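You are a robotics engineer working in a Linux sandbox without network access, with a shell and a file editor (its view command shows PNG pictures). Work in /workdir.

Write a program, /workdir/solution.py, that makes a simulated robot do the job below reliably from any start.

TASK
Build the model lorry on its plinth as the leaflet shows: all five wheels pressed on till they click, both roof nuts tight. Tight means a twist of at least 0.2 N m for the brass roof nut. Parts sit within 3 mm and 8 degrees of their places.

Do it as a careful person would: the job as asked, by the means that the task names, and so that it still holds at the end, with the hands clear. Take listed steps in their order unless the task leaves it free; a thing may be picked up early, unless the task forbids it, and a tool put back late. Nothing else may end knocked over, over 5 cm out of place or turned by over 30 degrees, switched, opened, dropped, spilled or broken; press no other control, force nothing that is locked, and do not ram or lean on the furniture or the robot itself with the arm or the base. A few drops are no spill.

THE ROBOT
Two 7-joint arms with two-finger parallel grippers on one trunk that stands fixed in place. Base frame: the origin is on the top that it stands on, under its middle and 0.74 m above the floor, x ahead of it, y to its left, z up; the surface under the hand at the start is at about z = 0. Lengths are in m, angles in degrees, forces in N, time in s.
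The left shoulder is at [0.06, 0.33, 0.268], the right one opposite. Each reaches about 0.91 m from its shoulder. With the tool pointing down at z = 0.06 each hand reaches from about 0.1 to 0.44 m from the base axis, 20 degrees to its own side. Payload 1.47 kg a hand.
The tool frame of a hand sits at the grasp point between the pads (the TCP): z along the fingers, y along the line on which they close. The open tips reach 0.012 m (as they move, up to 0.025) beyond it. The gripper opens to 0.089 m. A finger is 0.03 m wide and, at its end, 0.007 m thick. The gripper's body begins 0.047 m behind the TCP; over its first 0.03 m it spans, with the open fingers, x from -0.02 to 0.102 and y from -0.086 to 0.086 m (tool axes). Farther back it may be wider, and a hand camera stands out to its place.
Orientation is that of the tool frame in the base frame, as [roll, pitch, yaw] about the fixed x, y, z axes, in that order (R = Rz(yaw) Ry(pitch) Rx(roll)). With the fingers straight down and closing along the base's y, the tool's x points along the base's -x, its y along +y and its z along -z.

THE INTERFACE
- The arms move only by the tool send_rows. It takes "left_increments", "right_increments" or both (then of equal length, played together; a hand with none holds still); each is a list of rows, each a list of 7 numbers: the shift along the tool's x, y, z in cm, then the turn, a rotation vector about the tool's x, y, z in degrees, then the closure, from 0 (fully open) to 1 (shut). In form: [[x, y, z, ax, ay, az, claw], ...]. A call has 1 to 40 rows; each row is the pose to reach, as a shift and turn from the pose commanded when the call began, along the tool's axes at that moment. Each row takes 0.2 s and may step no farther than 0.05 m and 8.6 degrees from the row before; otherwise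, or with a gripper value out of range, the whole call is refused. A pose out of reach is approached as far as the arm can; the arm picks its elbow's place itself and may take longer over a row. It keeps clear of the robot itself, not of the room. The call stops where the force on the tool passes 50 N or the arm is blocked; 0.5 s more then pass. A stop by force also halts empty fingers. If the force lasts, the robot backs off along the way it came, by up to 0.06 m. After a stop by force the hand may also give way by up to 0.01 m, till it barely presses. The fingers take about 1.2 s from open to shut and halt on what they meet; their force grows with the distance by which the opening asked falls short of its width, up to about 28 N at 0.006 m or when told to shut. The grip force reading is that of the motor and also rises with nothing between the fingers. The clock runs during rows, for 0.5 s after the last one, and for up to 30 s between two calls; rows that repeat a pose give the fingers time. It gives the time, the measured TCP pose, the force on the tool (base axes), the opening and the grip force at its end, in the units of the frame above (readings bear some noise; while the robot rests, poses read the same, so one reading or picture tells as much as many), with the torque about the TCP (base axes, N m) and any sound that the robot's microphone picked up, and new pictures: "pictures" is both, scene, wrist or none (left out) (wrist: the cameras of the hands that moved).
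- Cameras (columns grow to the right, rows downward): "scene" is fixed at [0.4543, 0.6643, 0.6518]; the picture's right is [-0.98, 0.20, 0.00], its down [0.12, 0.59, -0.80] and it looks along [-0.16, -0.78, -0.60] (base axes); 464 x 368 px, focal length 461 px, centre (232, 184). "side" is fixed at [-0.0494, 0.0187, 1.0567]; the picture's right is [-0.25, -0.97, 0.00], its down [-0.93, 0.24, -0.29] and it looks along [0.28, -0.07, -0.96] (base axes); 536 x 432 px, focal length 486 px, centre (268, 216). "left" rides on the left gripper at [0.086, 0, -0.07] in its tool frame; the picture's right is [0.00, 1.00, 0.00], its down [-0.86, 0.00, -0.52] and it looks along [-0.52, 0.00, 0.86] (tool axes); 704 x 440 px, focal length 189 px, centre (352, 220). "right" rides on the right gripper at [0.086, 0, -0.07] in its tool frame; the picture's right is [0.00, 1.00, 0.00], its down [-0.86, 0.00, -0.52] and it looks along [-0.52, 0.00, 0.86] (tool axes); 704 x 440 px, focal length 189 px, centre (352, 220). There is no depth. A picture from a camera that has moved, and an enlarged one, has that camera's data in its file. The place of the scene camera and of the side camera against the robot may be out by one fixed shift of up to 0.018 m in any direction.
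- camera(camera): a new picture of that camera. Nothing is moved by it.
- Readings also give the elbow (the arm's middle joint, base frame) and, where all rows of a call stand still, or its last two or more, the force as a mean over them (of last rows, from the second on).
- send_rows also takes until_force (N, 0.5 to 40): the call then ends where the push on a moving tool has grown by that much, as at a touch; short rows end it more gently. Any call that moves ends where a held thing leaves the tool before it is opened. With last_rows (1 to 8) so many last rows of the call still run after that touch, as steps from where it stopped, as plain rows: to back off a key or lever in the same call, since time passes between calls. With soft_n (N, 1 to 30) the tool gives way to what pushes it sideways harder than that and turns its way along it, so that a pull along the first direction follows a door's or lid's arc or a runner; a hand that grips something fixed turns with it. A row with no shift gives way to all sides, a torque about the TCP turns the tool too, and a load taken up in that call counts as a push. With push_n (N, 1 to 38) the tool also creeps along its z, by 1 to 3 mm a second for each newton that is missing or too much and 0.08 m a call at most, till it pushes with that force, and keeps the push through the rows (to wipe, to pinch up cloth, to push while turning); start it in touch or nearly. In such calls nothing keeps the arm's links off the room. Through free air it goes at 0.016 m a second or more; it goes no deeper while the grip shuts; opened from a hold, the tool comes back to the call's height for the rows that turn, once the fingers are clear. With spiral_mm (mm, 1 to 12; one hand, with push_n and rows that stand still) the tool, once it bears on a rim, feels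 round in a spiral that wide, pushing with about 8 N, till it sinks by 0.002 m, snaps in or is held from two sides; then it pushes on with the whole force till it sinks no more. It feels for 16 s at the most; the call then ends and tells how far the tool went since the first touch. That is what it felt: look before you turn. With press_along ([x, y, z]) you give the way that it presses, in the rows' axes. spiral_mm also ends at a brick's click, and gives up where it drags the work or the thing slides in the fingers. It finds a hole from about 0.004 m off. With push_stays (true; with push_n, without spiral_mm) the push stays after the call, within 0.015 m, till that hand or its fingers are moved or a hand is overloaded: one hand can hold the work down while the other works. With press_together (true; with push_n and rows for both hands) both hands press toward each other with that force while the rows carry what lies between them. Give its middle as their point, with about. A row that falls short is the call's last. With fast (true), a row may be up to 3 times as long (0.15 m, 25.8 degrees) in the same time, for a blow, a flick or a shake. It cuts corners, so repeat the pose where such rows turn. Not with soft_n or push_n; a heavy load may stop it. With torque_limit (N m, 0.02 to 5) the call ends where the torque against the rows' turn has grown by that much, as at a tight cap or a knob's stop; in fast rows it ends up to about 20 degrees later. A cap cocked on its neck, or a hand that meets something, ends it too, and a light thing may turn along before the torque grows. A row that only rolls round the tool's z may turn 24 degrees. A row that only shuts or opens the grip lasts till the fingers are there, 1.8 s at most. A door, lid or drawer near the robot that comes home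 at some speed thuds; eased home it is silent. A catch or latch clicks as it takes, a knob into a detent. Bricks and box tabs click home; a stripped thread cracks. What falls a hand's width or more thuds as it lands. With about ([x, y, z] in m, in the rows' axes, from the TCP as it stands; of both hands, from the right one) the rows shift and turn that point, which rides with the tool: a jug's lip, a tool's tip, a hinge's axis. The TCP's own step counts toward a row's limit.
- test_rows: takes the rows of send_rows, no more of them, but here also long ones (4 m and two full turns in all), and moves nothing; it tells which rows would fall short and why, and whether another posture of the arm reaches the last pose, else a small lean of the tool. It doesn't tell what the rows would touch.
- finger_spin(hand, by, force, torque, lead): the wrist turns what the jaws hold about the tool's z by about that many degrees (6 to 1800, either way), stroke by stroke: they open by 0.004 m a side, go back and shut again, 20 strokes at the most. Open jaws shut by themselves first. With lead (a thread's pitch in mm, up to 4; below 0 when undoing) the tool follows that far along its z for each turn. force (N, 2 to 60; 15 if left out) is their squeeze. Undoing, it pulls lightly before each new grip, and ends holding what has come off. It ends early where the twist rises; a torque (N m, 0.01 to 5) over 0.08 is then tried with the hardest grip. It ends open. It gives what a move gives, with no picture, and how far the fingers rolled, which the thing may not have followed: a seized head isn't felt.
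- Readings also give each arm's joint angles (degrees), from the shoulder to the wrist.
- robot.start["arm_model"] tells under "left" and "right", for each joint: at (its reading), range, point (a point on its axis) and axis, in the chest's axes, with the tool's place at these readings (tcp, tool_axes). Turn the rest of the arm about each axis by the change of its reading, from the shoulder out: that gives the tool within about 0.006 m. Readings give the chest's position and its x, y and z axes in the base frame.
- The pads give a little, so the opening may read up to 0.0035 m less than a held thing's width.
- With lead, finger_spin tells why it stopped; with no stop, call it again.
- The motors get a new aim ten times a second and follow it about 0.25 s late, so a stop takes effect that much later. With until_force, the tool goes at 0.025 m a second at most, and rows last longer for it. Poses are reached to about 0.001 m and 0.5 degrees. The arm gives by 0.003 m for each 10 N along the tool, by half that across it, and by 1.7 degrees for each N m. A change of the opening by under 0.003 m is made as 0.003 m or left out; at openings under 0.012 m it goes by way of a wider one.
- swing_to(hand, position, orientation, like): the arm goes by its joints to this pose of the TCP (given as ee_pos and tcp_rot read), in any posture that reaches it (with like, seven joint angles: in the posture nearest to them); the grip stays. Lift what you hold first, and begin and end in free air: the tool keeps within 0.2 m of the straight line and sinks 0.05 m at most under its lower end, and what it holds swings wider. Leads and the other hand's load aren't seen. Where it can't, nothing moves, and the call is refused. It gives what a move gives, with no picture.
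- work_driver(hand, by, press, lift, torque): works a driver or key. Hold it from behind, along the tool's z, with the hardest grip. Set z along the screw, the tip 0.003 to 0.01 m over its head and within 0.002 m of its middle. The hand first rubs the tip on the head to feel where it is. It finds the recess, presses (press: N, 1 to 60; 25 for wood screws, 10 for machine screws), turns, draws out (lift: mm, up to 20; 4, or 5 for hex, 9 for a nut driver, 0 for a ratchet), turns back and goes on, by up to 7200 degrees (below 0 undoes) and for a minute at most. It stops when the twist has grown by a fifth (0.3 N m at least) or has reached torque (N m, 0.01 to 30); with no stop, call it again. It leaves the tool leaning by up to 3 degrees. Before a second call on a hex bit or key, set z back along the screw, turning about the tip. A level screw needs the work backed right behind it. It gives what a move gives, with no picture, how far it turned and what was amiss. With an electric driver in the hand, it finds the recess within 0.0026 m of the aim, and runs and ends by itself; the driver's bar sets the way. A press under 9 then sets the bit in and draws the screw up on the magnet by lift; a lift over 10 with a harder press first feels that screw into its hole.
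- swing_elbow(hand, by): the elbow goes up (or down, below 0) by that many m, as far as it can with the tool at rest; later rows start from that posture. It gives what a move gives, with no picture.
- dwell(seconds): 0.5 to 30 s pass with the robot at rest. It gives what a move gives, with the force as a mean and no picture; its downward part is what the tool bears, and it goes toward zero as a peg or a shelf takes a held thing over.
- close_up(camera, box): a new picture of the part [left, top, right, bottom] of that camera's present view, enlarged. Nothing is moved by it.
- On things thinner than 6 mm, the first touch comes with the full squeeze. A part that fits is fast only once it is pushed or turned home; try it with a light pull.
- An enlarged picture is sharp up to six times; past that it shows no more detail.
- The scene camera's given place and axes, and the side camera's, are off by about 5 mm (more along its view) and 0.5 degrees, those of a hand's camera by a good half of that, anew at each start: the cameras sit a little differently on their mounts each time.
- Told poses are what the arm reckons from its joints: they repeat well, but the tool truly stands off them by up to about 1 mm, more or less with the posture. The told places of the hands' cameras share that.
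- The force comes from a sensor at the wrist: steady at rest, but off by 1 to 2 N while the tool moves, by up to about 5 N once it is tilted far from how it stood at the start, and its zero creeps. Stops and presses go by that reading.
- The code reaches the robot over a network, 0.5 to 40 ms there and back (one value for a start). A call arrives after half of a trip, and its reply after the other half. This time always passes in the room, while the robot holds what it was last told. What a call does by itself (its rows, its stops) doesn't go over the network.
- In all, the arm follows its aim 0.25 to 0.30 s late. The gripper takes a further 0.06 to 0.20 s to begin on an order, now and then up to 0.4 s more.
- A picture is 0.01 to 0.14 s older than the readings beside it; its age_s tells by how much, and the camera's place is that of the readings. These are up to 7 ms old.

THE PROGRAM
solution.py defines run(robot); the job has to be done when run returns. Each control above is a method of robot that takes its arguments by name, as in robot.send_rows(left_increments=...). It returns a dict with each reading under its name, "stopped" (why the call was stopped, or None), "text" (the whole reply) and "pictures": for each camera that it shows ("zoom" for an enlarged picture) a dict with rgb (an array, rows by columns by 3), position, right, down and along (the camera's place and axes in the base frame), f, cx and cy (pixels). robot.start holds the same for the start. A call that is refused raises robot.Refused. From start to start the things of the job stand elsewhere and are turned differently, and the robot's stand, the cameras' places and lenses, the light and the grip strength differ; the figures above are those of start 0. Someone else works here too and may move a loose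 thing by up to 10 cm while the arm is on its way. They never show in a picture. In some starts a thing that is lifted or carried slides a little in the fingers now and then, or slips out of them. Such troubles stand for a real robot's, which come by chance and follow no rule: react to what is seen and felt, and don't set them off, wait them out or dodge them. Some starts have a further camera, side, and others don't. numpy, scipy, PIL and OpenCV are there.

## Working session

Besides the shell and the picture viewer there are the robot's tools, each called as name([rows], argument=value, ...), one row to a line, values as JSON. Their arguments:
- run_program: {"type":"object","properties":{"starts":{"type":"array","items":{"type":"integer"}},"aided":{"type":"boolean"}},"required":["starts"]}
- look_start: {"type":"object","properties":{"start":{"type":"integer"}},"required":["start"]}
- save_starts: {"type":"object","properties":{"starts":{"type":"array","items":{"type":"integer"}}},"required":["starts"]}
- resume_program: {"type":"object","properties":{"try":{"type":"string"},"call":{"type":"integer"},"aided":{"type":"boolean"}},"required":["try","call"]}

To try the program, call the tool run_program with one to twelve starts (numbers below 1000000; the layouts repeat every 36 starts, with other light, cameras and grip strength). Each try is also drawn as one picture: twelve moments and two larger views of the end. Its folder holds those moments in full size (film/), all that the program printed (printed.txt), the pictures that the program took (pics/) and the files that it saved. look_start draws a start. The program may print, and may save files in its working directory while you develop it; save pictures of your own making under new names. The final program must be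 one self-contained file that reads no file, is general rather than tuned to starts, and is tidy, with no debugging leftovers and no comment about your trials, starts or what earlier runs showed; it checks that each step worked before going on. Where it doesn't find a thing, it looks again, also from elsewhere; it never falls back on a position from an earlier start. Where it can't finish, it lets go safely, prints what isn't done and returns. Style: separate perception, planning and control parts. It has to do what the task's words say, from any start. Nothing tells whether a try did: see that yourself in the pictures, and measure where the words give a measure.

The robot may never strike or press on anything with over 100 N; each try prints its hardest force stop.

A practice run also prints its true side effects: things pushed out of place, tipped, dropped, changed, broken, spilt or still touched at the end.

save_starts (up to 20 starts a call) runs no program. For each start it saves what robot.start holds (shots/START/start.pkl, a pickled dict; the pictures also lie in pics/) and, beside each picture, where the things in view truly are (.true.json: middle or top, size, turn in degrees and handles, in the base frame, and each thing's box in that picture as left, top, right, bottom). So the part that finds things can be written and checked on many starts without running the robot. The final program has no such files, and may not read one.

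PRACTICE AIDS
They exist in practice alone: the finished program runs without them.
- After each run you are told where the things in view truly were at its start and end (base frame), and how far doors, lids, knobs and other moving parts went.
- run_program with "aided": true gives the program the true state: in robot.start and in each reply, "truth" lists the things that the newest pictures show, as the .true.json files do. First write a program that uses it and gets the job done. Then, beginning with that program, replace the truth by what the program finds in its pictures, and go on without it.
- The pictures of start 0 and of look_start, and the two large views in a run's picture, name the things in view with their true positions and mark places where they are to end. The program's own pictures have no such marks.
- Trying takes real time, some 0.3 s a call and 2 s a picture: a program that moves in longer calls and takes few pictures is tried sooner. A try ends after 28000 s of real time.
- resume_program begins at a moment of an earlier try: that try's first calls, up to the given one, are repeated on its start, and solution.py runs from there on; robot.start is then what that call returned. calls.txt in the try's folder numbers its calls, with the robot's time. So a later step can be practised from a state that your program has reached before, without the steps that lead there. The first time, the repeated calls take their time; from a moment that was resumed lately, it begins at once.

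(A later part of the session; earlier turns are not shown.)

View /workdir/v/m.png

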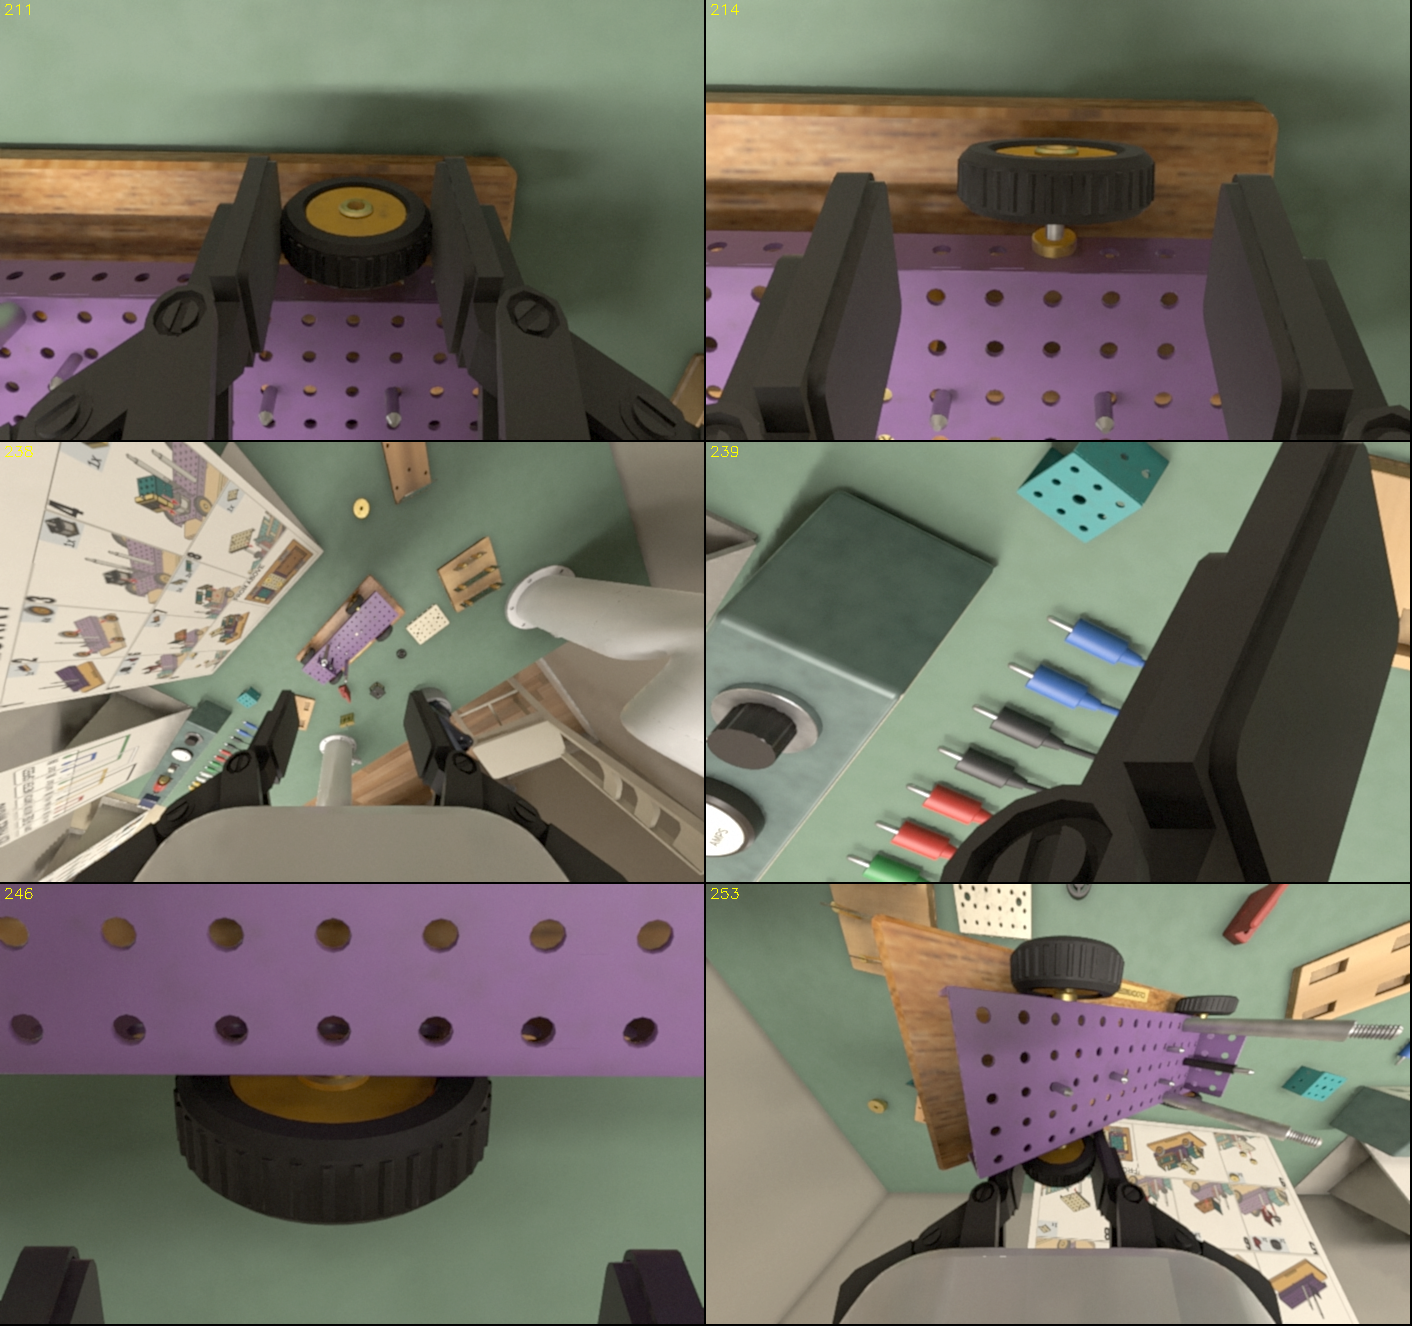

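```bash
cd /workdir; export OMP_NUM_THREADS=1; cat src/c4_bench.py; cat exp/j0.py | head -80
```

```text
# How far a pose may be off what is known of it: shifts and turns.
LOOSE = np.array([4 * MM, 4 * MM, 0.6 * MM, 0.4 * DEG, 0.4 * DEG, 5 * DEG])
SEATED = np.array([1.5 * MM, 1.5 * MM, 2.5 * MM, 2 * DEG, 2 * DEG, 3 * DEG])
ASKEW = np.array([2 * MM, 2 * MM, 2.5 * MM, 8 * DEG, 8 * DEG, 8 * DEG])
PINNED = np.array([0.5 * MM, 0.5 * MM, 0.3 * MM, 0.2 * DEG, 0.2 * DEG, 0.8 * DEG])
GRIPPED = np.array([0.6 * MM, 0.3 * MM, 0.7 * MM, 0.4 * DEG, 0.5 * DEG, 0.4 * DEG])
SLIPPED = np.array([3 * MM, 0.4 * MM, 6 * MM, 1 * DEG, 12 * DEG, 1 * DEG])


class Bench:
    """All that is known of the kit and of the room."""

    def __init__(self):
        self.things = [Thing(kind) for kind in KIT]
        self.room = Room()
        self.chassis = self.all(CHASSIS)[0]
        for slot in SLOTS:
            self.things.append(Thing(slot.kind))
            self.things[-1].put(slot.pose(), self.bearer(slot))

    def all(self, kind):
        return [thing for thing in self.things if thing.kind is kind]

    @property
    def lost(self):
        return [thing for thing in self.things if thing.mounting is None]

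    @property
    def fallen(self):
        """The lost parts that may lie any way up."""
        return [thing for thing in self.lost if thing.stray]

    @property
    def placed(self):
        return [thing for thing in self.things if thing.root.mounting is not None]

    @property
    def standing(self):
        return [thing for thing in self.placed if thing.bearer is None]

    def bearer(self, place):
        return self.all(place.bearer)[0] if place.bearer else None

    def where(self, place, out=0.0):
        return self.bearer(place).pose @ place.pose(out) if place.bearer else place.pose(out)

    def goal(self, place, part, out=0.0):
        """A part's pose so far out of a place, turned as little as can be from how it is now."""
        return part.kind.nearest(self.where(place, out), part.pose)

    def misfit(self, place, part):
        """How far a part is out along the way into a place, how far off that way, and how far turned."""
        goal = self.goal(place, part)
        way = unit(self.where(place, 1.0)[:3, 3] - goal[:3, 3])
        shift = part.pose[:3, 3] - goal[:3, 3]
        tilt = np.arccos(np.clip(goal[:3, 2] @ part.pose[:3, 2], -1, 1))
        turned = tilt if part.kind.turns > 2 else gap(goal, part.pose)[1]
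        return shift @ way, np.linalg.norm(np.cross(shift, way)), turned

    def occupant(self, place):
        """The part that sits in a place, or that waits there to be made fast."""
        for part in self.bearer(place).load:
            if part.kind is place.kind and part in self.placed:
                out, aside, turned = np.divide(self.misfit(place, part), (MM, MM, DEG))
                if -4 < out < 2.8 + 2 * place.short and aside < 2.8 and turned < 7 + 2.5 * place.short:
                    return part
        return None

    @staticmethod
    @contextmanager
    def supposing(mountings):
        """Take some things to have other mountings for a while; with None, a thing is taken to be away."""
        kept = {thing: thing.mounting for thing in mountings}
        for thing in kept:
            thing.mounting = mountings[thing]
        yield
        for thing in kept:
            thing.mounting = kept[thing]

    def level(self):
        for thing in self.standing:
            thing.pose = thing.kind.levelled(thing.pose)

    def drawn(self, without=()):
        return [(thing.kind.shape, thing.pose) for thing in self.placed if thing not in without]

    def surface(self, near, without=(), within=0.16):
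        """Points all over the things round a point."""
        points = np.vstack([np.zeros((0, 3))] + [carry(where, shape.surface) for shape, where in self.drawn(without)
                                                 if np.linalg.norm(where[:3, 3] - near) < within + 2 * shape.radius])
        return points[np.linalg.norm(points - near, axis=1) < within]

    def _stage(self, view, thing):
        """Tell a view what may hide a thing and its load from it."""
        view.blockers = [(*view.hand, -1.5 * MM)] + [
            (shape, where, 0.5 * MM) for shape, where in self.drawn(thing.family)
            if np.linalg.norm(where[:3, 3] - thing.pose[:3, 3]) < 0.06 + shape.radius + thing.kind.shape.radius]

    def _accept(self, view, thing, fit, needed):
        """Take over a fitted pose if edges, silhouette and colour all bear it out."""
        missing, likeness = view.missing(thing.whole, fit.pose), view.likeness(thing.kind, fit.pose)
        trace("measure", thing, fit, missing, likeness)
        mirrored = 0.3 if thing.kind is CHASSIS and fit.support > 0.4 else 0.02
        discoloured = likeness < 0.15 and fit.support < 0.7 and not thing.load
        if fit.support < needed or missing > 0.002 / thing.whole.radius + mirrored or discoloured:
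            return False
        thing.pose = fit.pose
        return True

    def measure(self, view, thing, spread, needed=0.33):
        """Bring a thing's pose up to date from a view. Tells whether it was found near where it was taken to be."""
        self._stage(view, thing)
        shape, guess = thing.whole, thing.pose if thing.bearer else thing.kind.levelled(thing.pose)
        fit = follow(view, shape, guess, spread)
        fit.pose = settle_depth(view, shape, guess, fit.pose, spread)
        return self._accept(view, thing, fit, needed)

    def reconsider(self, view, part):
        """Try the other ways of lying for which a part may have been mistaken. Tells whether one is clearly better."""
        def rated(guess):
            fit = follow(view, shape, guess, spread)
            where = settle_depth(view, shape, guess, fit.pose, spread)
            return Fit(where, fit.support - view.missing(shape, where), fit.count)

        self._stage(view, part)
        shape, flat = part.kind.shape, part.kind.levelled(part.pose) is not part.pose
        spread = np.maximum(ASKEW, LOOSE)
        guesses = [part.pose @ double for double in part.kind.doubles]
        if flat:
            guesses = [Ground(np.zeros((0, 3)), view.camera[:3, 3]).lodge(shape, guess) for guess in guesses]
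        best = max(map(rated, guesses), key=lambda fit: fit.evidence, default=None)
        trace("reconsider", part.kind.name, best and best.support, rated(part.pose).support)
        if better := best and best.support > 0.4 and best.evidence > 1.12 * rated(part.pose).evidence:
            part.put(best.pose)
        return better

    def shows(self, view, thing, points=50):
        """Whether a view shows enough of a thing, if that is where it is taken to be, to tell."""
        self._stage(view, thing)
        return len(view.edges(thing.whole, thing.pose)[0]) > points

    def measure_fitted(self, view, part):
        """Find a fitted part within the play of its pins."""
        part.mounting = part.anchor
        self.measure(view, part, PINNED)

    def measure_held(self, view, part):
        """Find a part in the hand: as it was gripped, unless the view clearly shows that it has slid."""
        if not self.shows(view, part, 20):
            return True
        shape, axes, gripped = part.whole, part.bearer.pose[:3, :3], part.bearer.pose @ part.anchor
        ways = [axes[:, 2], *([unit(Z - axes[2, 1] * axes[:, 1])] if axes[2, 2] > -0.9 else [])]
        starts = [shifted(gripped, slide * MM * way) for way in ways for slide in (-8, -4, 4, 8)]
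        fit, *rivals = (fit_edges(view, shape, start, GRIPPED, 1.2 * MM, axes) for start in (gripped, *starts))
        if max(each.support for each in (fit, *rivals)) < 0.36:
            rivals.append(track(view, shape, gripped, SLIPPED, axes))
        best = max(rivals, key=lambda rival: rival.support)
        if best.support < fit.support + 0.05:
            return self._accept(view, part, fit, 0.3)
        if found := self._accept(view, part, best, 0.35):
            part.anchor = part.mounting
        return found

    def forget_moved(self, view):
        """Give up the poses of things where a wide view shows the bare table instead. Tells which."""
        moved = []
        for thing in self.standing:
            core = view.core(thing.whole, thing.pose, 5 * MM)
            if np.count_nonzero(core & view.open_table) > max(0.015 * np.count_nonzero(core), 12):
                trace("forgot", thing.kind.name)
                thing.mark()
                thing.lose()
                moved.append(thing)
        return moved

    def _foreign(self, view):
        """The patches that neither the table nor known things account for, each with what may hide more of it."""
        hidden = view.covered(self.drawn() + [view.hand], 3 * MM)
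        return [(patch, hidden) for patch in find_patches(view, ~view.bare & ~hidden)]

    def _coloured(self, view, hues):
        """The pixels in which the hand or known things may show one of some colours."""
        alike = [thing for thing in self.placed if set(thing.kind.hues) & set(hues)]
        others = [(thing.kind.shape, thing.pose) for thing in alike if thing is not self.chassis]
        pixels = view.covered(others + [view.hand], 2 * MM)
        if self.chassis in alike:
            where = self.chassis.pose
            pixels |= view.covered([(CHASSIS.shape, where)], 2 * MM) & ~view.core(draw_deck(), where, MM)
        return pixels

    def _tinged(self, view, kind):
        """Like the foreign patches, but of a kind's colours and bordering on what is known.

        They may lie before things that have none of these colours, or else before things that lack the first.
        """
        shown, hidden = view.showing(kind.hues), self._coloured(view, kind.hues)
        first = view.showing(kind.hues[:1]) & ~self._coloured(view, kind.hues[:1])
        known = ndimage.binary_dilation(view.open_table | view.covered(self.drawn(), 0), iterations=4)
        labels, _ = ndimage.label(ndimage.binary_closing(shown, iterations=2))
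        found = []
        for stains in (shown & ~hidden, shown & ~hidden | first)[:len(kind.hues)]:
            joined = {}
            for patch in find_patches(view, stains):
                if (patch & known).any():
                    label = np.bincount(labels[patch]).argmax()
                    joined[label] = joined.get(label, False) | patch
            found += [patch for patch in joined.values() if all(overlap(patch, other) < 0.7 for other in found)]
        return [(patch, hidden & (shown | view.fingers) & ~patch) for patch in found]

    def _framed(self, view, patches, largest):
        """For those patches of a wide view that are not too large or too far off, points that frame them."""
        for patch, _ in patches:
            pixels = np.argwhere(patch)[:, ::-1]
            middle, size = (pixels.min(0) + pixels.max(0)) / 2, np.ptp(pixels, axis=0)
            spot = view.on_level(middle, 0.01)
            if size.max() * view.pixel_size(spot) < largest and unit(spot - view.camera[:3, 3])[2] < -0.55:
                yield view.camera[:3, 3] + view.rays(middle + np.outer([-1, 1], 0.62 * size + 5))

    def strangers(self, view):
        """Frames round what may be things not yet known."""
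        return list(self._framed(view, self._foreign(view), 0.45))

    def signs(self, view, kind):
        """Frames round what may be a fallen part of a kind."""
        return list(self._framed(view, self._tinged(view, kind) + self._foreign(view), 2.8 * kind.shape.radius))

    def explains(self, view, point):
        """Whether a known thing covers the pixel of a point."""
        column, row = np.rint(view.project(point)).astype(int)
        return view.covered(self.drawn(), 2 * MM)[row, column]

    def identify(self, view):
        """Give a pose to each lost thing that a close view clearly shows. One lost since the start is upright."""
        view.blockers = [(*view.hand, -1.5 * MM)]
        for patch, hidden in self._foreign(view):
            fits = {}
            for kind, thing in {thing.kind: thing for thing in self.lost}.items():
                if view.showing(kind.hues)[patch].mean() > 0.15 and unit(view.rays(centroid(patch)))[2] < -0.5:
                    rests = kind.rests if thing in self.fallen else kind.rests[:1]
                    fits[thing] = recognise(view, patch, hidden, thing.whole, rests)
            trace("identify", fits)
            *_, second, first = sorted([0.3, 0, *(fit.support for fit in fits.values())])
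            best = max(fits, key=lambda thing: fits[thing].support, default=None)
            if first > 0.55 or first > 0.3 and second <= max(0.3, 0.6 * first) and best not in self.fallen:
                best.put(fits[best].pose)

    def rummage(self, view, part):
        """Give a pose to a fallen part if a close view shows it, on or against whatever it may be.

        Among other people's things it takes more to be convinced, and most of all if the part seems to stand tilted.
        """
        view.blockers = [(*view.hand, -1.5 * MM)] + [(shape, where, 2 * MM) for shape, where in self.drawn()]
        ground = Ground(self.surface(view.on_level(view.size / 2, 0.02), within=0.25), view.camera[:3, 3])
        for patch, hidden in self._tinged(view, part.kind) + self._foreign(view):
            size = area(view, patch, 0.02) / part.kind.shape.radius**2
            if 0.2 < size < 4.5 and view.showing(part.kind.hues)[patch].mean() > 0.25:
                fit = recognise_askew(view, patch, hidden, part.kind, ground)
                trace("identify", {part: fit})
                bare = self.room.was_bare(carry(fit.pose, part.kind.shape.middle), ground.eye)
                ups = [rest[2, :3, None] for rest in part.kind.rests]
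                tilted = part.kind.unlike(fit.pose[2, :3, None], ups, 12 * DEG)
                if fit.support > (0.45 if bare else 0.8 if tilted else 0.66):
                    return part.put(fit.pose)

    def make_sure(self, view, part):
        """Rummage for a part whose colours spill over its pose: one edge of it may have been taken for the whole."""
        was, mounting, bearer = part.pose, part.mounting, part.bearer
        beside = view.covered([(part.kind.shape, was)], 6 * MM)
        if part.kind not in BASES and any((patch & beside).any() for patch, _ in self._tinged(view, part.kind)):
            part.put(None)
            self.rummage(view, part)
            if part.mounting is None or agree(part.kind.nearest(part.pose, was), was, 3 * MM, 8 * DEG):
                part.put(mounting, bearer)

    def map_room(self, view):
        self.room.carve(view, view.open_table | view.covered(self.drawn(), 5 * MM) & ~view.covered([view.hand], 0))
        for thing in self.standing:
            self.room.clear(thing.corners, 0.025)


def trace(*details):
    pass
```

```bash
cd /workdir; export OMP_NUM_THREADS=1; grep -h "squeezed" runs/04[01]_start*/log.txt runs/039_start*/log.txt | awk '{print $3, $4}' | sort | uniq -c; grep -l "squeezed [0-9.]* 0" runs/0[34]*_start*/log.txt;  timeout 300 python -m exp.show 041_start332 218 221 235 240 -n
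```

```text
      1 54.0 1
      4 54.2 1
     18 54.3 1
      2 54.4 0
     20 54.4 1
     14 54.5 1
      1 54.7 0
     23 54.7 1
     25 54.8 1
     13 54.9 1
      1 55.0 1
runs/036_start11/log.txt
runs/036_start60/log.txt
runs/041_start332/log.txt
```

View /workdir/v/m.png

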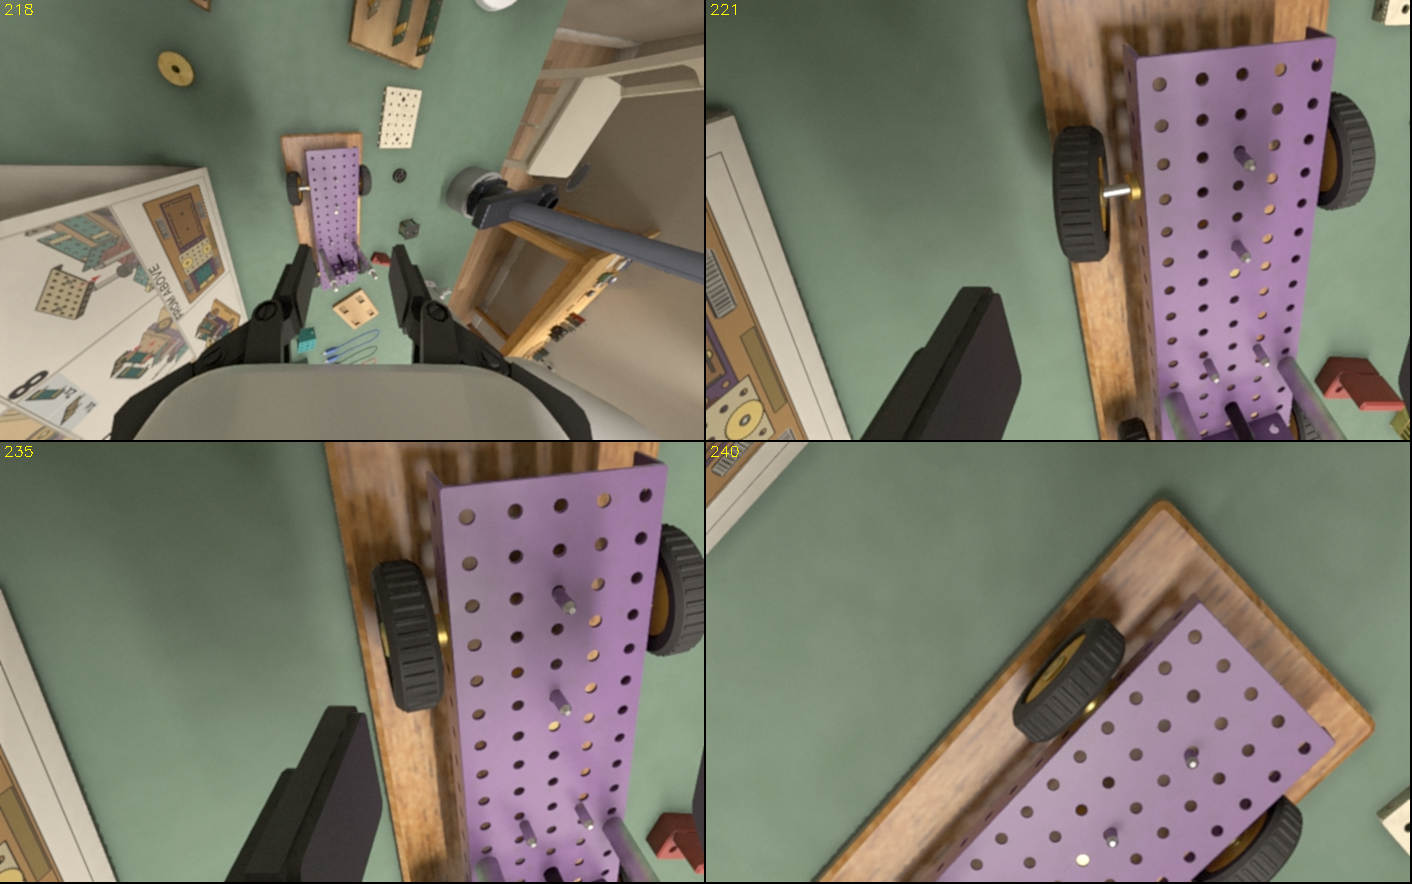

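```bash
cd /workdir; grep "squeezed [0-9.]* 0" runs/036_start{11,60}/log.txt; cat dev.py 2>/dev/null | head -5; cat mk.sh; grep -n "heard" -r exp/j0.py src/*.py dev*.py lab.py | head; sed -n 1,200p exp/j0.py; cat runs/041_start332/printed.txt | head -30
```

```text
runs/036_start11/log.txt:285   squeezed 54.5 0 [-2.9 -1.1  0.7]
runs/036_start11/log.txt:288   squeezed 54.5 0 [ 0.2 -0.4  0. ]
runs/036_start11/log.txt:291   squeezed 54.5 0 [-0.1  0.2  0.5]
runs/036_start60/log.txt:224   squeezed 54.5 0 [-1.2  2.6  4.1]
runs/036_start60/log.txt:227   squeezed 54.5 0 [0.2 1.6 0.3]
runs/036_start60/log.txt:230   squeezed 54.5 0 [ 0.6  0.2 -0.1]
#!/bin/bash
# build: src/*.py in order; with an argument, that experiment file is appended (it may redefine run)
cd /workdir; (cat src/*.py; [ -n "$1" ] && cat exp/dev.py $@) > solution.py; python -c "import solution"
src/e1_arm.py:79:        self.clicks += "snap" in str(reply.get("heard"))

At the wheel: the wheel is not where it was.
At the wheel: the chassis has been moved.
At the wheel: the chassis is not to be found.
At the wheel: the chassis is not to be found.
At the wheel: the chassis is not to be found.
At the wheel: the chassis is not to be found.
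At the wheel: the chassis is not to be found.
At the wheel: the chassis is not to be found.
Not done: wheel, clockwork unit, radiator, bonnet, steering wheel, seat, load bed, tailboard, sideboard, sideboard, roof, nut, nut.
```

```bash
cd /workdir; export OMP_NUM_THREADS=1; cat exp/dev.py; cat dev_tools.py; cat lab.py; grep -n "WHEEL\b\|def draw_wheel" -A0 src/b3_kit.py; sed -n '/def draw_wheel(/,/^def /p' src/b3_kit.py; sed -n '/^class Place/,$p' src/b3_kit.py
```

```text
import pickle, time, os, glob
np.set_printoptions(precision=2, suppress=True, linewidth=170)
VIEWS, STATES, LOG, CALLS = [], {}, open('log.txt', 'w'), [0]
RESUME = None
def say(*a):
    print(CALLS[0], *a, file=LOG, flush=True)
_view0 = Arm._view
def _logged(self, picture):
    v = _view0(self, picture)
    with open('views.pkl', 'ab') as f:
        pickle.dump(dict(clock=self.reading['clock'], side=self.side, tool=self.tool, opening=self.opening, mount=self.mount, call=CALLS[0],
                      f=v.focal, centre=v.centre, sum=int(picture['rgb'][::7, ::7].sum()), posture=self.posture, state=snapshot(B[0], False) if B else None), f)
    return v
Arm._view = _logged
B = []
def snapshot(b, full=True):
    T = b.bench.things + [a.palm for a in sorted(b.arms, key=lambda a: a.side)]
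    ix = lambda t: T.index(t) if t else None
    d = dict(things=[(t.mounting, ix(t.bearer)) for t in T], fitted={LEAFLET.index(s): T.index(t) for s, t in b.fitted.items()})
    if full:
        d.update(plain=b.bench.room.plain, heights=b.bench.room.heights.astype(np.float16), first=b.arms[0].side, site=b.site, lore=[(t.last_seen, [(m, ix(x)) for m, x in t.haunts]) for t in T],
                 arms={a.side: dict(reading={k: v for k, v in a.reading.items() if k not in ('pictures', 'truth')}, aim=a.aim, claw=a.claw, mount=a.mount, calibrated=a.calibrated) for a in b.arms},
                 more={a.side: (a.stand and (a.stand.tool, a.stand.hover, a.stand.gate, a.stand.above, a.stand.cost, a.stand.sweep), a.grasp and (a.grasp.tool, a.grasp.width, a.grasp.flaw)) for a in b.arms})
    return d
def restore(b, d):
    T = b.bench.things + [a.palm for a in sorted(b.arms, key=lambda a: a.side)]
    for t, (m, i) in zip(T, d['things']): t.put(m, None if i is None else T[i])
    b.fitted.update({LEAFLET[s]: T[t] for s, t in d['fitted'].items()})
    if 'heights' in d:
        b.bench.room.heights = d['heights'].astype(float); b.bench.room.plain = d.get('plain', d['heights'] == 0); b.bench.room.settle(); b.site = d.get('site')
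        for a in b.arms: a.__dict__.update(d['arms'][a.side])
        for t, (seen, haunts) in zip(T, d.get('lore', [])): t.last_seen, t.haunts = seen, [(m, None if i is None else T[i]) for m, i in haunts]
        for a in b.arms if 'more' in d else []:
            s, g = d['more'][a.side]; a.stand, a.grasp = s and Stand(a, *s), g and Grasp(*g)
        b.arms.sort(key=lambda a: a.side != d['first'])
def keep(b, key=None):
    STATES[key or CALLS[0]] = snapshot(b); pickle.dump(STATES, open('states.pkl', 'wb'))
def tw(t): return np.r_[t[:3] / MM, t[3:] / DEG].round(1)
TRUTH = [None]
def versus(kind, where):
    m = carry(where, kind.shape.middle); T = TRUTH[0] or []
    T = T['things'] if isinstance(T, dict) else T
    t = min(T, key=lambda t: np.linalg.norm(t['centre'] - m), default=None)
    return 'err %s' % ((m - t['centre']) / MM).round(1) if t and np.linalg.norm(t['centre'] - m) < .012 else ''
def told(s): return '%s lean %.0f %s cost %.2f ret %.2f sweep %.0f' % (s.arm.side, np.arccos(min(1, -s.tool[2, 2])) / DEG, (s.above / DEG).round().astype(int), s.cost, np.hypot(*(s.gate - s.tool)[:2, 3]), s.sweep / DEG)
def mis(bench, place, part): return 'out %.1f aside %.1f turn %.1f' % tuple(np.array(bench.misfit(place, part)) / [MM, MM, DEG])
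def trace(tag, *a):
    if tag == 'measure': say('    measure', a[0].kind.name, 's %.2f m %.3f c %.2f' % (a[1].support, a[2], a[3]), tw(np.r_[a[1].pose[:3, 3] - a[0].pose[:3, 3], to_twist(a[1].pose @ inverse(a[0].pose))[3:]]), versus(a[0].kind, a[1].pose))
    elif tag == 'identify':
        r = sorted(((round(float(f.support), 2), t.kind.name, (f.pose[:3, 3] / MM).round(), f.pose[2, :3].round(1)) for t, f in a[0].items()), key=lambda x: -x[0])[:2]
        if r and r[0][0] > .2: say('  identify', *r[0], '|', *r[1][:2] if len(r) > 1 else '')
    elif tag == 'mount': say('mount', tw(to_twist(inverse(CAMERA) @ a[0].pose)), round(a[0].support, 2))
    elif tag == 'plan':
        m = a[0]; say('  plan', m.part.kind.name, (m.part.middle / MM).round(), 'to', m.place.bearer.name if m.place.bearer else 'TABLE %s' % np.round(m.place.spot), 'w %.1f' % (m.grasp.width / MM), 'tip', (carry(m.grasp.tool, tip_reach(m.grasp.width) * Z) / MM).round(), 'total %.2f' % m.cost, told(m.stand))
    elif tag == 'put': say('  put', told(a[0]))
    elif tag == 'grip': say('    grip %.1f (%.1f)' % (a[0].opening / MM, a[1] / MM), a[0].reading[a[0].side + '_gripper_force'])
    elif tag == 'out': say('   ', mis(B[0].bench, a[1], a[0].held), 'F', a[0].force, 'touch' if a[0].reading['stopped'] else '')
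    elif tag == 'released': say('  released', mis(*a))
    elif tag == 'squeezed': say('  squeezed %.1f' % (a[0].opening / MM), a[1], a[0].force)
    elif tag == 'pressed': say('  pressed', a[1], '%.1f' % a[2])
    elif tag == 'stroke': say('  stroke %.0f z %.1f w %.1f' % (a[1], a[0].tool[2, 3] / MM, a[0].opening / MM), a[0].force, a[0].reading[a[0].side + '_ft_torque'], (a[0].posture / DEG).round())
    elif tag == 'step':
        say('STEP', LEAFLET.index(a[1]), a[1].kind.name, 'clock', a[0].arms[0].reading['clock'], 'real %.0f' % (time.time() - T0)); keep(a[0])
    elif tag == 'setback': say('SETBACK', a[1]); keep(a[0])
    else: say(' ', tag, *a)
T0 = time.time()
class Counted:
    def __init__(self, robot, start): self._r = robot; self.start = start; self.Refused = robot.Refused
    def __getattr__(self, name):
        def call(**k):
            if time.time() - T0 > 4400: raise RuntimeError('dev cutoff')
            try: r = getattr(self._r, name)(**k)
            except self.Refused as e:
                say('   REFUSED', name, np.round(k.get('like', 0)), str(e)[:300]); raise
            CALLS[0] += 1
            if r.get('truth'): TRUTH[0] = r['truth']
            if name == 'test_rows' and 'short by' in r['text']: say('   ?', r['text'][:260])
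            if r.get('heard') or (r.get('stopped') and ('until_force' not in k or 'asked' not in r['stopped'])): say('   !', name, str(r.get('stopped'))[:110], r.get('heard'))
            return r
        return call
def run(robot):
    import traceback
    start = robot.start
    if RESUME:
        folder, call = RESUME; CALLS[0] = call
        start = pickle.load(open(glob.glob(f'/workdir/runs/{folder}/**/first.pkl', recursive=True)[0], 'rb'))
    pickle.dump(start, open('first.pkl', 'wb'))
    b = Builder(Counted(robot, start)); B.append(b)
    if RESUME: restore(b, pickle.load(open(glob.glob(f'/workdir/runs/{folder}/**/states.pkl', recursive=True)[0], 'rb'))[call])
    if RESUME: b.scout.survey = lambda: None
    try: (main if 'main' in globals() else Builder.build)(b)
    except Exception:
        say(traceback.format_exc()); print(traceback.format_exc()[-300:])
    keep(b, 'end')
    say('END real %.0f cpu %.0f' % (time.time() - T0, time.process_time()), 'fitted', len(b.fitted))
from lab import *
OLD=[0,1,6,10,11,12,13,14,15,16,17,18,2,3,4,5,7,8,9,19,20]   # new index -> index in states of runs <= 027
def states(run):
    S=pickle.load(open(glob.glob(f'/workdir/runs/{run}/**/states.pkl',recursive=True)[0],'rb'))
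    if int(run[:3])<=27:
        for d in S.values(): convert(d)
    return S
def convert(d):
    T=[d['things'][i] for i in OLD]
    d['things']=[(m@pose(rotation=ON_EDGE) if 12<=k<16 else m,None if i is None else OLD.index(i)) for k,(m,i) in enumerate(T)]
    d['fitted']={s:OLD.index(t) for s,t in d['fitted'].items()}
    return d
def bench(d,palms=None):
    b=Bench(); T=b.things+(palms or [Thing(Kind('hand',Shape(),'dark')) for _ in range(2)])
    for t,(place,i) in zip(T,d['things']): t.put(place,None if i is None else T[i])
    if 'heights' in d: b.room.heights=d['heights'].astype(float); b.room.plain=d.get('plain',d['heights']==0)
    return b
def builder(run,key='end'):
    class R:
        start=pickle.load(open(glob.glob(f'/workdir/runs/{run}/**/first.pkl',recursive=True)[0],'rb'))
    b=Builder(R); d=states(run)[key]
    T=b.bench.things+[a.palm for a in b.arms]
    for t,(place,i) in zip(T,d['things']): t.put(place,None if i is None else T[i])
    b.fitted.update({LEAFLET[s]:T[t] for s,t in d['fitted'].items()})
    b.bench.room.heights=d['heights'].astype(float); b.bench.room.plain=d.get('plain',d['heights']==0)
    if os.path.exists(f'/tmp/room_{run}.pkl'): b.bench.room.heights,b.bench.room.plain=pickle.load(open(f'/tmp/room_{run}.pkl','rb'))
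    b.bench.room.settle()
    for a in b.arms: a.__dict__.update(d['arms'][a.side])
    for t,(seen,haunts) in zip(T,d.get('lore',[])): t.last_seen,t.haunts=seen,[(m,None if i is None else T[i]) for m,i in haunts]
    for a in b.arms if 'more' in d else []:
        s,g=d['more'][a.side]; a.stand,a.grasp=s and Stand(a,*s),g and Grasp(*g)
    b.arms.sort(key=lambda a:a.side!=d['first'])
    return b
def from_truth(i):
    class R: start=start(i)
    b=Builder(R); t=truth(i); B=b.bench
    def get(n): return [x for x in t if n in x['name']]
    def put(kind,c,yaw,k=0):
        th=B.all(kind)[k]; Rm=turn(Z,yaw*DEG); m=Rm@kind.shape.middle; th.put(pose([c[0]-m[0],c[1]-m[1],0],Rm)@kind.rests[0])
    for n,kind in (('chassis',CHASSIS),('clockwork',CLOCKWORK),('bonnet',BONNET),('radiator',RADIATOR),('seat',SEAT),('cab roof',ROOF),('bed',BED),('steering',STEERING_WHEEL),('nut',NUT)):
        x=get(n)[0]; put(kind,x['centre'],x['yaw'])
    w=get('lorry wheel'); put(WHEEL_RACK,np.mean([x['centre'] for x in w],0),w[0]['yaw'])
    s=get('board'); c=np.mean([x['centre'] for x in s],0); d=np.subtract(get('tailboard')[0]['centre'],c); put(BOARD_RACK,c,np.arctan2(d[1],d[0])/DEG-90)
    P=np.vstack([carry(x.pose,x.kind.shape.corners) for x in B.placed]); lo,hi=P.min(0)-.12,P.max(0)+.12; S=B.room.spots
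    B.room.heights[(S[...,0]<hi[0])&(S[...,1]>min(lo[1],-.5))&(S[...,1]<max(hi[1],.5))]=0; B.room.heights[S[...,0]<.9]*=(np.abs(S[...,1])>1.1)[S[...,0]<.9]; B.room.plain=B.room.heights==0; B.room.settle()
    return b
"""offline helpers on top of the built solution"""
import sys,glob,json,pickle,time,re,os,importlib
sys.path.insert(0,'/workdir')
import numpy as np, cv2
from solution import *
from off import tile, truth
np.set_printoptions(precision=4,suppress=True,linewidth=170)
def load(f,opening=FULL_OPENING):
    j=json.load(open(f[:-3]+'json')); im=cv2.imread(f)[...,::-1].copy()
    cam=pose(j['position'],straighten(np.transpose([j['right'],j['down'],j['along']])))
    v=View(im,cam,j['f'],(j['cx']-.5,j['cy']-.5),(draw_hand(opening),cam@inverse(CAMERA))); v.name=f.split('/')[-1][:-4]; return v
def files(run,pat='*'):
    return sorted([f for f in glob.glob(f'/workdir/runs/{run}/pics/{pat}.png') if not re.search('scene|side',f.split('/')[-1])],key=lambda f:int(f.split('/')[-1].split('_')[0]))
def bgr(v): return v.rgb[...,::-1].copy()
def overlay(im,v,shape,T,col=(0,255,255)):
    for p in v.edges(shape,T)[1]: im[int(round(p[1])),int(round(p[0]))]=col
    return im
def start(i): return pickle.load(open(f'/workdir/shots/{i%36}/start.pkl','rb'))
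def records(run):
    fh=open(glob.glob(f'/workdir/runs/{run}/**/views.pkl',recursive=True)[0],'rb'); L=[]
    while fh.peek(1):
        x=pickle.load(fh); L+=x if isinstance(x,list) else [x]
    return L
def views(run,want=lambda d:True):
    """generator; the pictures are matched by their sums"""
    cache=f'/tmp/sums_{run}.pkl'
    if not os.path.exists(cache): pickle.dump({int(cv2.imread(f)[::7,::7].sum()):f for f in files(run)},open(cache,'wb'))
    ims=pickle.load(open(cache,'rb'))
    for d in records(run):
        if d['sum'] not in ims or not want(d): continue
        f=ims[d['sum']]; v=View(cv2.imread(f)[...,::-1].copy(),d['tool']@d['mount'],d['f'],d['centre'],(draw_hand(d['opening']),d['tool'])); v.name=f.split('/')[-1][:-4]; v.d=d; yield v
173:WHEEL = Kind("wheel", draw_wheel(), "dark", 24, reversible=True, up=(0, 1, 0), pinches=(
--
182:STEERING_WHEEL = Kind("steering wheel", draw_steering_wheel(), "dark", 24, reversible=True, pinches=(
--
200:KIT = (*BASES, CLOCKWORK, RADIATOR, BONNET, STEERING_WHEEL, SEAT, BED, ROOF, NUT, NUT)
--
233:    *(Place(WHEEL, WHEEL_RACK, (x, y, 25.5), 9, ON_EDGE) for x in (-38, 38) for y in (-23, 23)),
--
238:    *(Place(WHEEL, CHASSIS, (x, side * 41.4, AXLE_LEVEL), 14, ON_EDGE, side * Y, 5.5)
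--
243:    Place(STEERING_WHEEL, CHASSIS, (-44, 0, 36.5), 9, short=1.5),
class Place:
    """Where a kind of part goes on the kind that bears it, or on the table.

    It goes in along a way; it meets its pins at entry, and is let go while still short of home (mm).
    """
    kind: Kind
    bearer: Kind | None
    spot: tuple
    entry: float = 10.0
    axes: np.ndarray = field(default_factory=lambda: np.eye(3))
    way: np.ndarray = field(default_factory=lambda: Z)
    short: float = 0.0

    def pose(self, out=0.0):
        return pose(np.multiply(self.spot, MM) + out * self.way, self.axes)

    @property
    def threaded(self):
        return self.kind is NUT and self.bearer is CHASSIS

    @property
    def rough(self):
        """Whether the part is left to find its own rest on the table."""
        return self.short and not self.bearer


ON_EDGE = turn(X, 90 * DEG)
CROSSWISE = turn(Z, 90 * DEG)
SLOTS = (
    *(Place(WHEEL, WHEEL_RACK, (x, y, 25.5), 9, ON_EDGE) for x in (-38, 38) for y in (-23, 23)),
    *(Place(SIDEBOARD, BOARD_RACK, (0, y, 16)) for y in (-36, 0)),
    Place(TAILBOARD, BOARD_RACK, (0, 36, 16)),
)
LEAFLET = (
    *(Place(WHEEL, CHASSIS, (x, side * 41.4, AXLE_LEVEL), 14, ON_EDGE, side * Y, 5.5)
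      for x in AXLES for side in (-1, 1)),
    Place(CLOCKWORK, CHASSIS, (-83, 0, 0)),
    Place(RADIATOR, CHASSIS, (-109.5, 0, 0)),
    Place(BONNET, CHASSIS, (-83, 0, 0), 40),
    Place(STEERING_WHEEL, CHASSIS, (-44, 0, 36.5), 9, short=1.5),
    Place(SEAT, CHASSIS, (-8.1, 0, 0)),
    Place(BED, CHASSIS, (63.5, 0, 0)),
    Place(TAILBOARD, BED, (44, 0, 11.9), axes=CROSSWISE),
    *(Place(SIDEBOARD, BED, (-6, side * 23, 11.9)) for side in (-1, 1)),
    Place(ROOF, CHASSIS, (-27, 0, 58), 11, CROSSWISE),
    *(Place(NUT, CHASSIS, (x, y, 68), 9, short=6) for x, y in PILLARS),
)


class Thing:
    """One thing of the kit.

    Its mounting is its pose on what bears it, or in the base frame; None while it is lost.
    Its anchor is the mounting that it was put in, before any picture had a say.
    Its haunts are mountings and bearers at which it is worth looking for it when it is lost; they are
    looked at last once the fingers have missed it twice running.
    """

    def __init__(self, kind):
        self.kind = kind
        self.mounting = self.anchor = None
        self.bearer = None
        self.load = []
        self.last_seen = None
        self.haunts = []
        self.sought = False
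        self.misses = 0

    def put(self, mounting, bearer=None):
        if self.bearer:
            self.bearer.load.remove(self)
        if bearer:
            bearer.load.append(self)
        self.mounting, self.anchor, self.bearer = mounting, mounting, bearer

    def hand_to(self, bearer):
        """Let another thing, or the table, bear it where it is."""
        self.put(inverse(bearer.pose) @ self.pose if bearer else self.pose, bearer)

    def lose(self):
        self.last_seen, self.sought = self.pose, False
        self.put(None)

    def mark(self):
        self.haunts = [(self.mounting, self.bearer)]

    @property
    def stray(self):
        """Whether it is a part that has been lost once and is not in or on anything that holds it."""
        return self.last_seen is not None and not self.bearer and self.kind not in BASES

    @property
    def root(self):
        return self.bearer.root if self.bearer else self

    @property
    def family(self):
        return [self] + [member for thing in self.load for member in thing.family]

    @property
    def pose(self):
        return self.bearer.pose @ self.mounting if self.bearer else self.mounting

    @pose.setter
    def pose(self, where):
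        self.mounting = inverse(self.bearer.pose) @ where if self.bearer else where

    @property
    def middle(self):
        return carry(self.pose, self.kind.shape.middle)

    @property
    def corners(self):
        return carry(self.pose, self.whole.corners)

    @property
    def whole(self):
        """Its shape with all that it bears."""
        borne = [(thing.whole, thing.mounting) for thing in self.load]
        return Group([(self.kind.shape, np.eye(4)), *borne]) if borne else self.kind.shape
```

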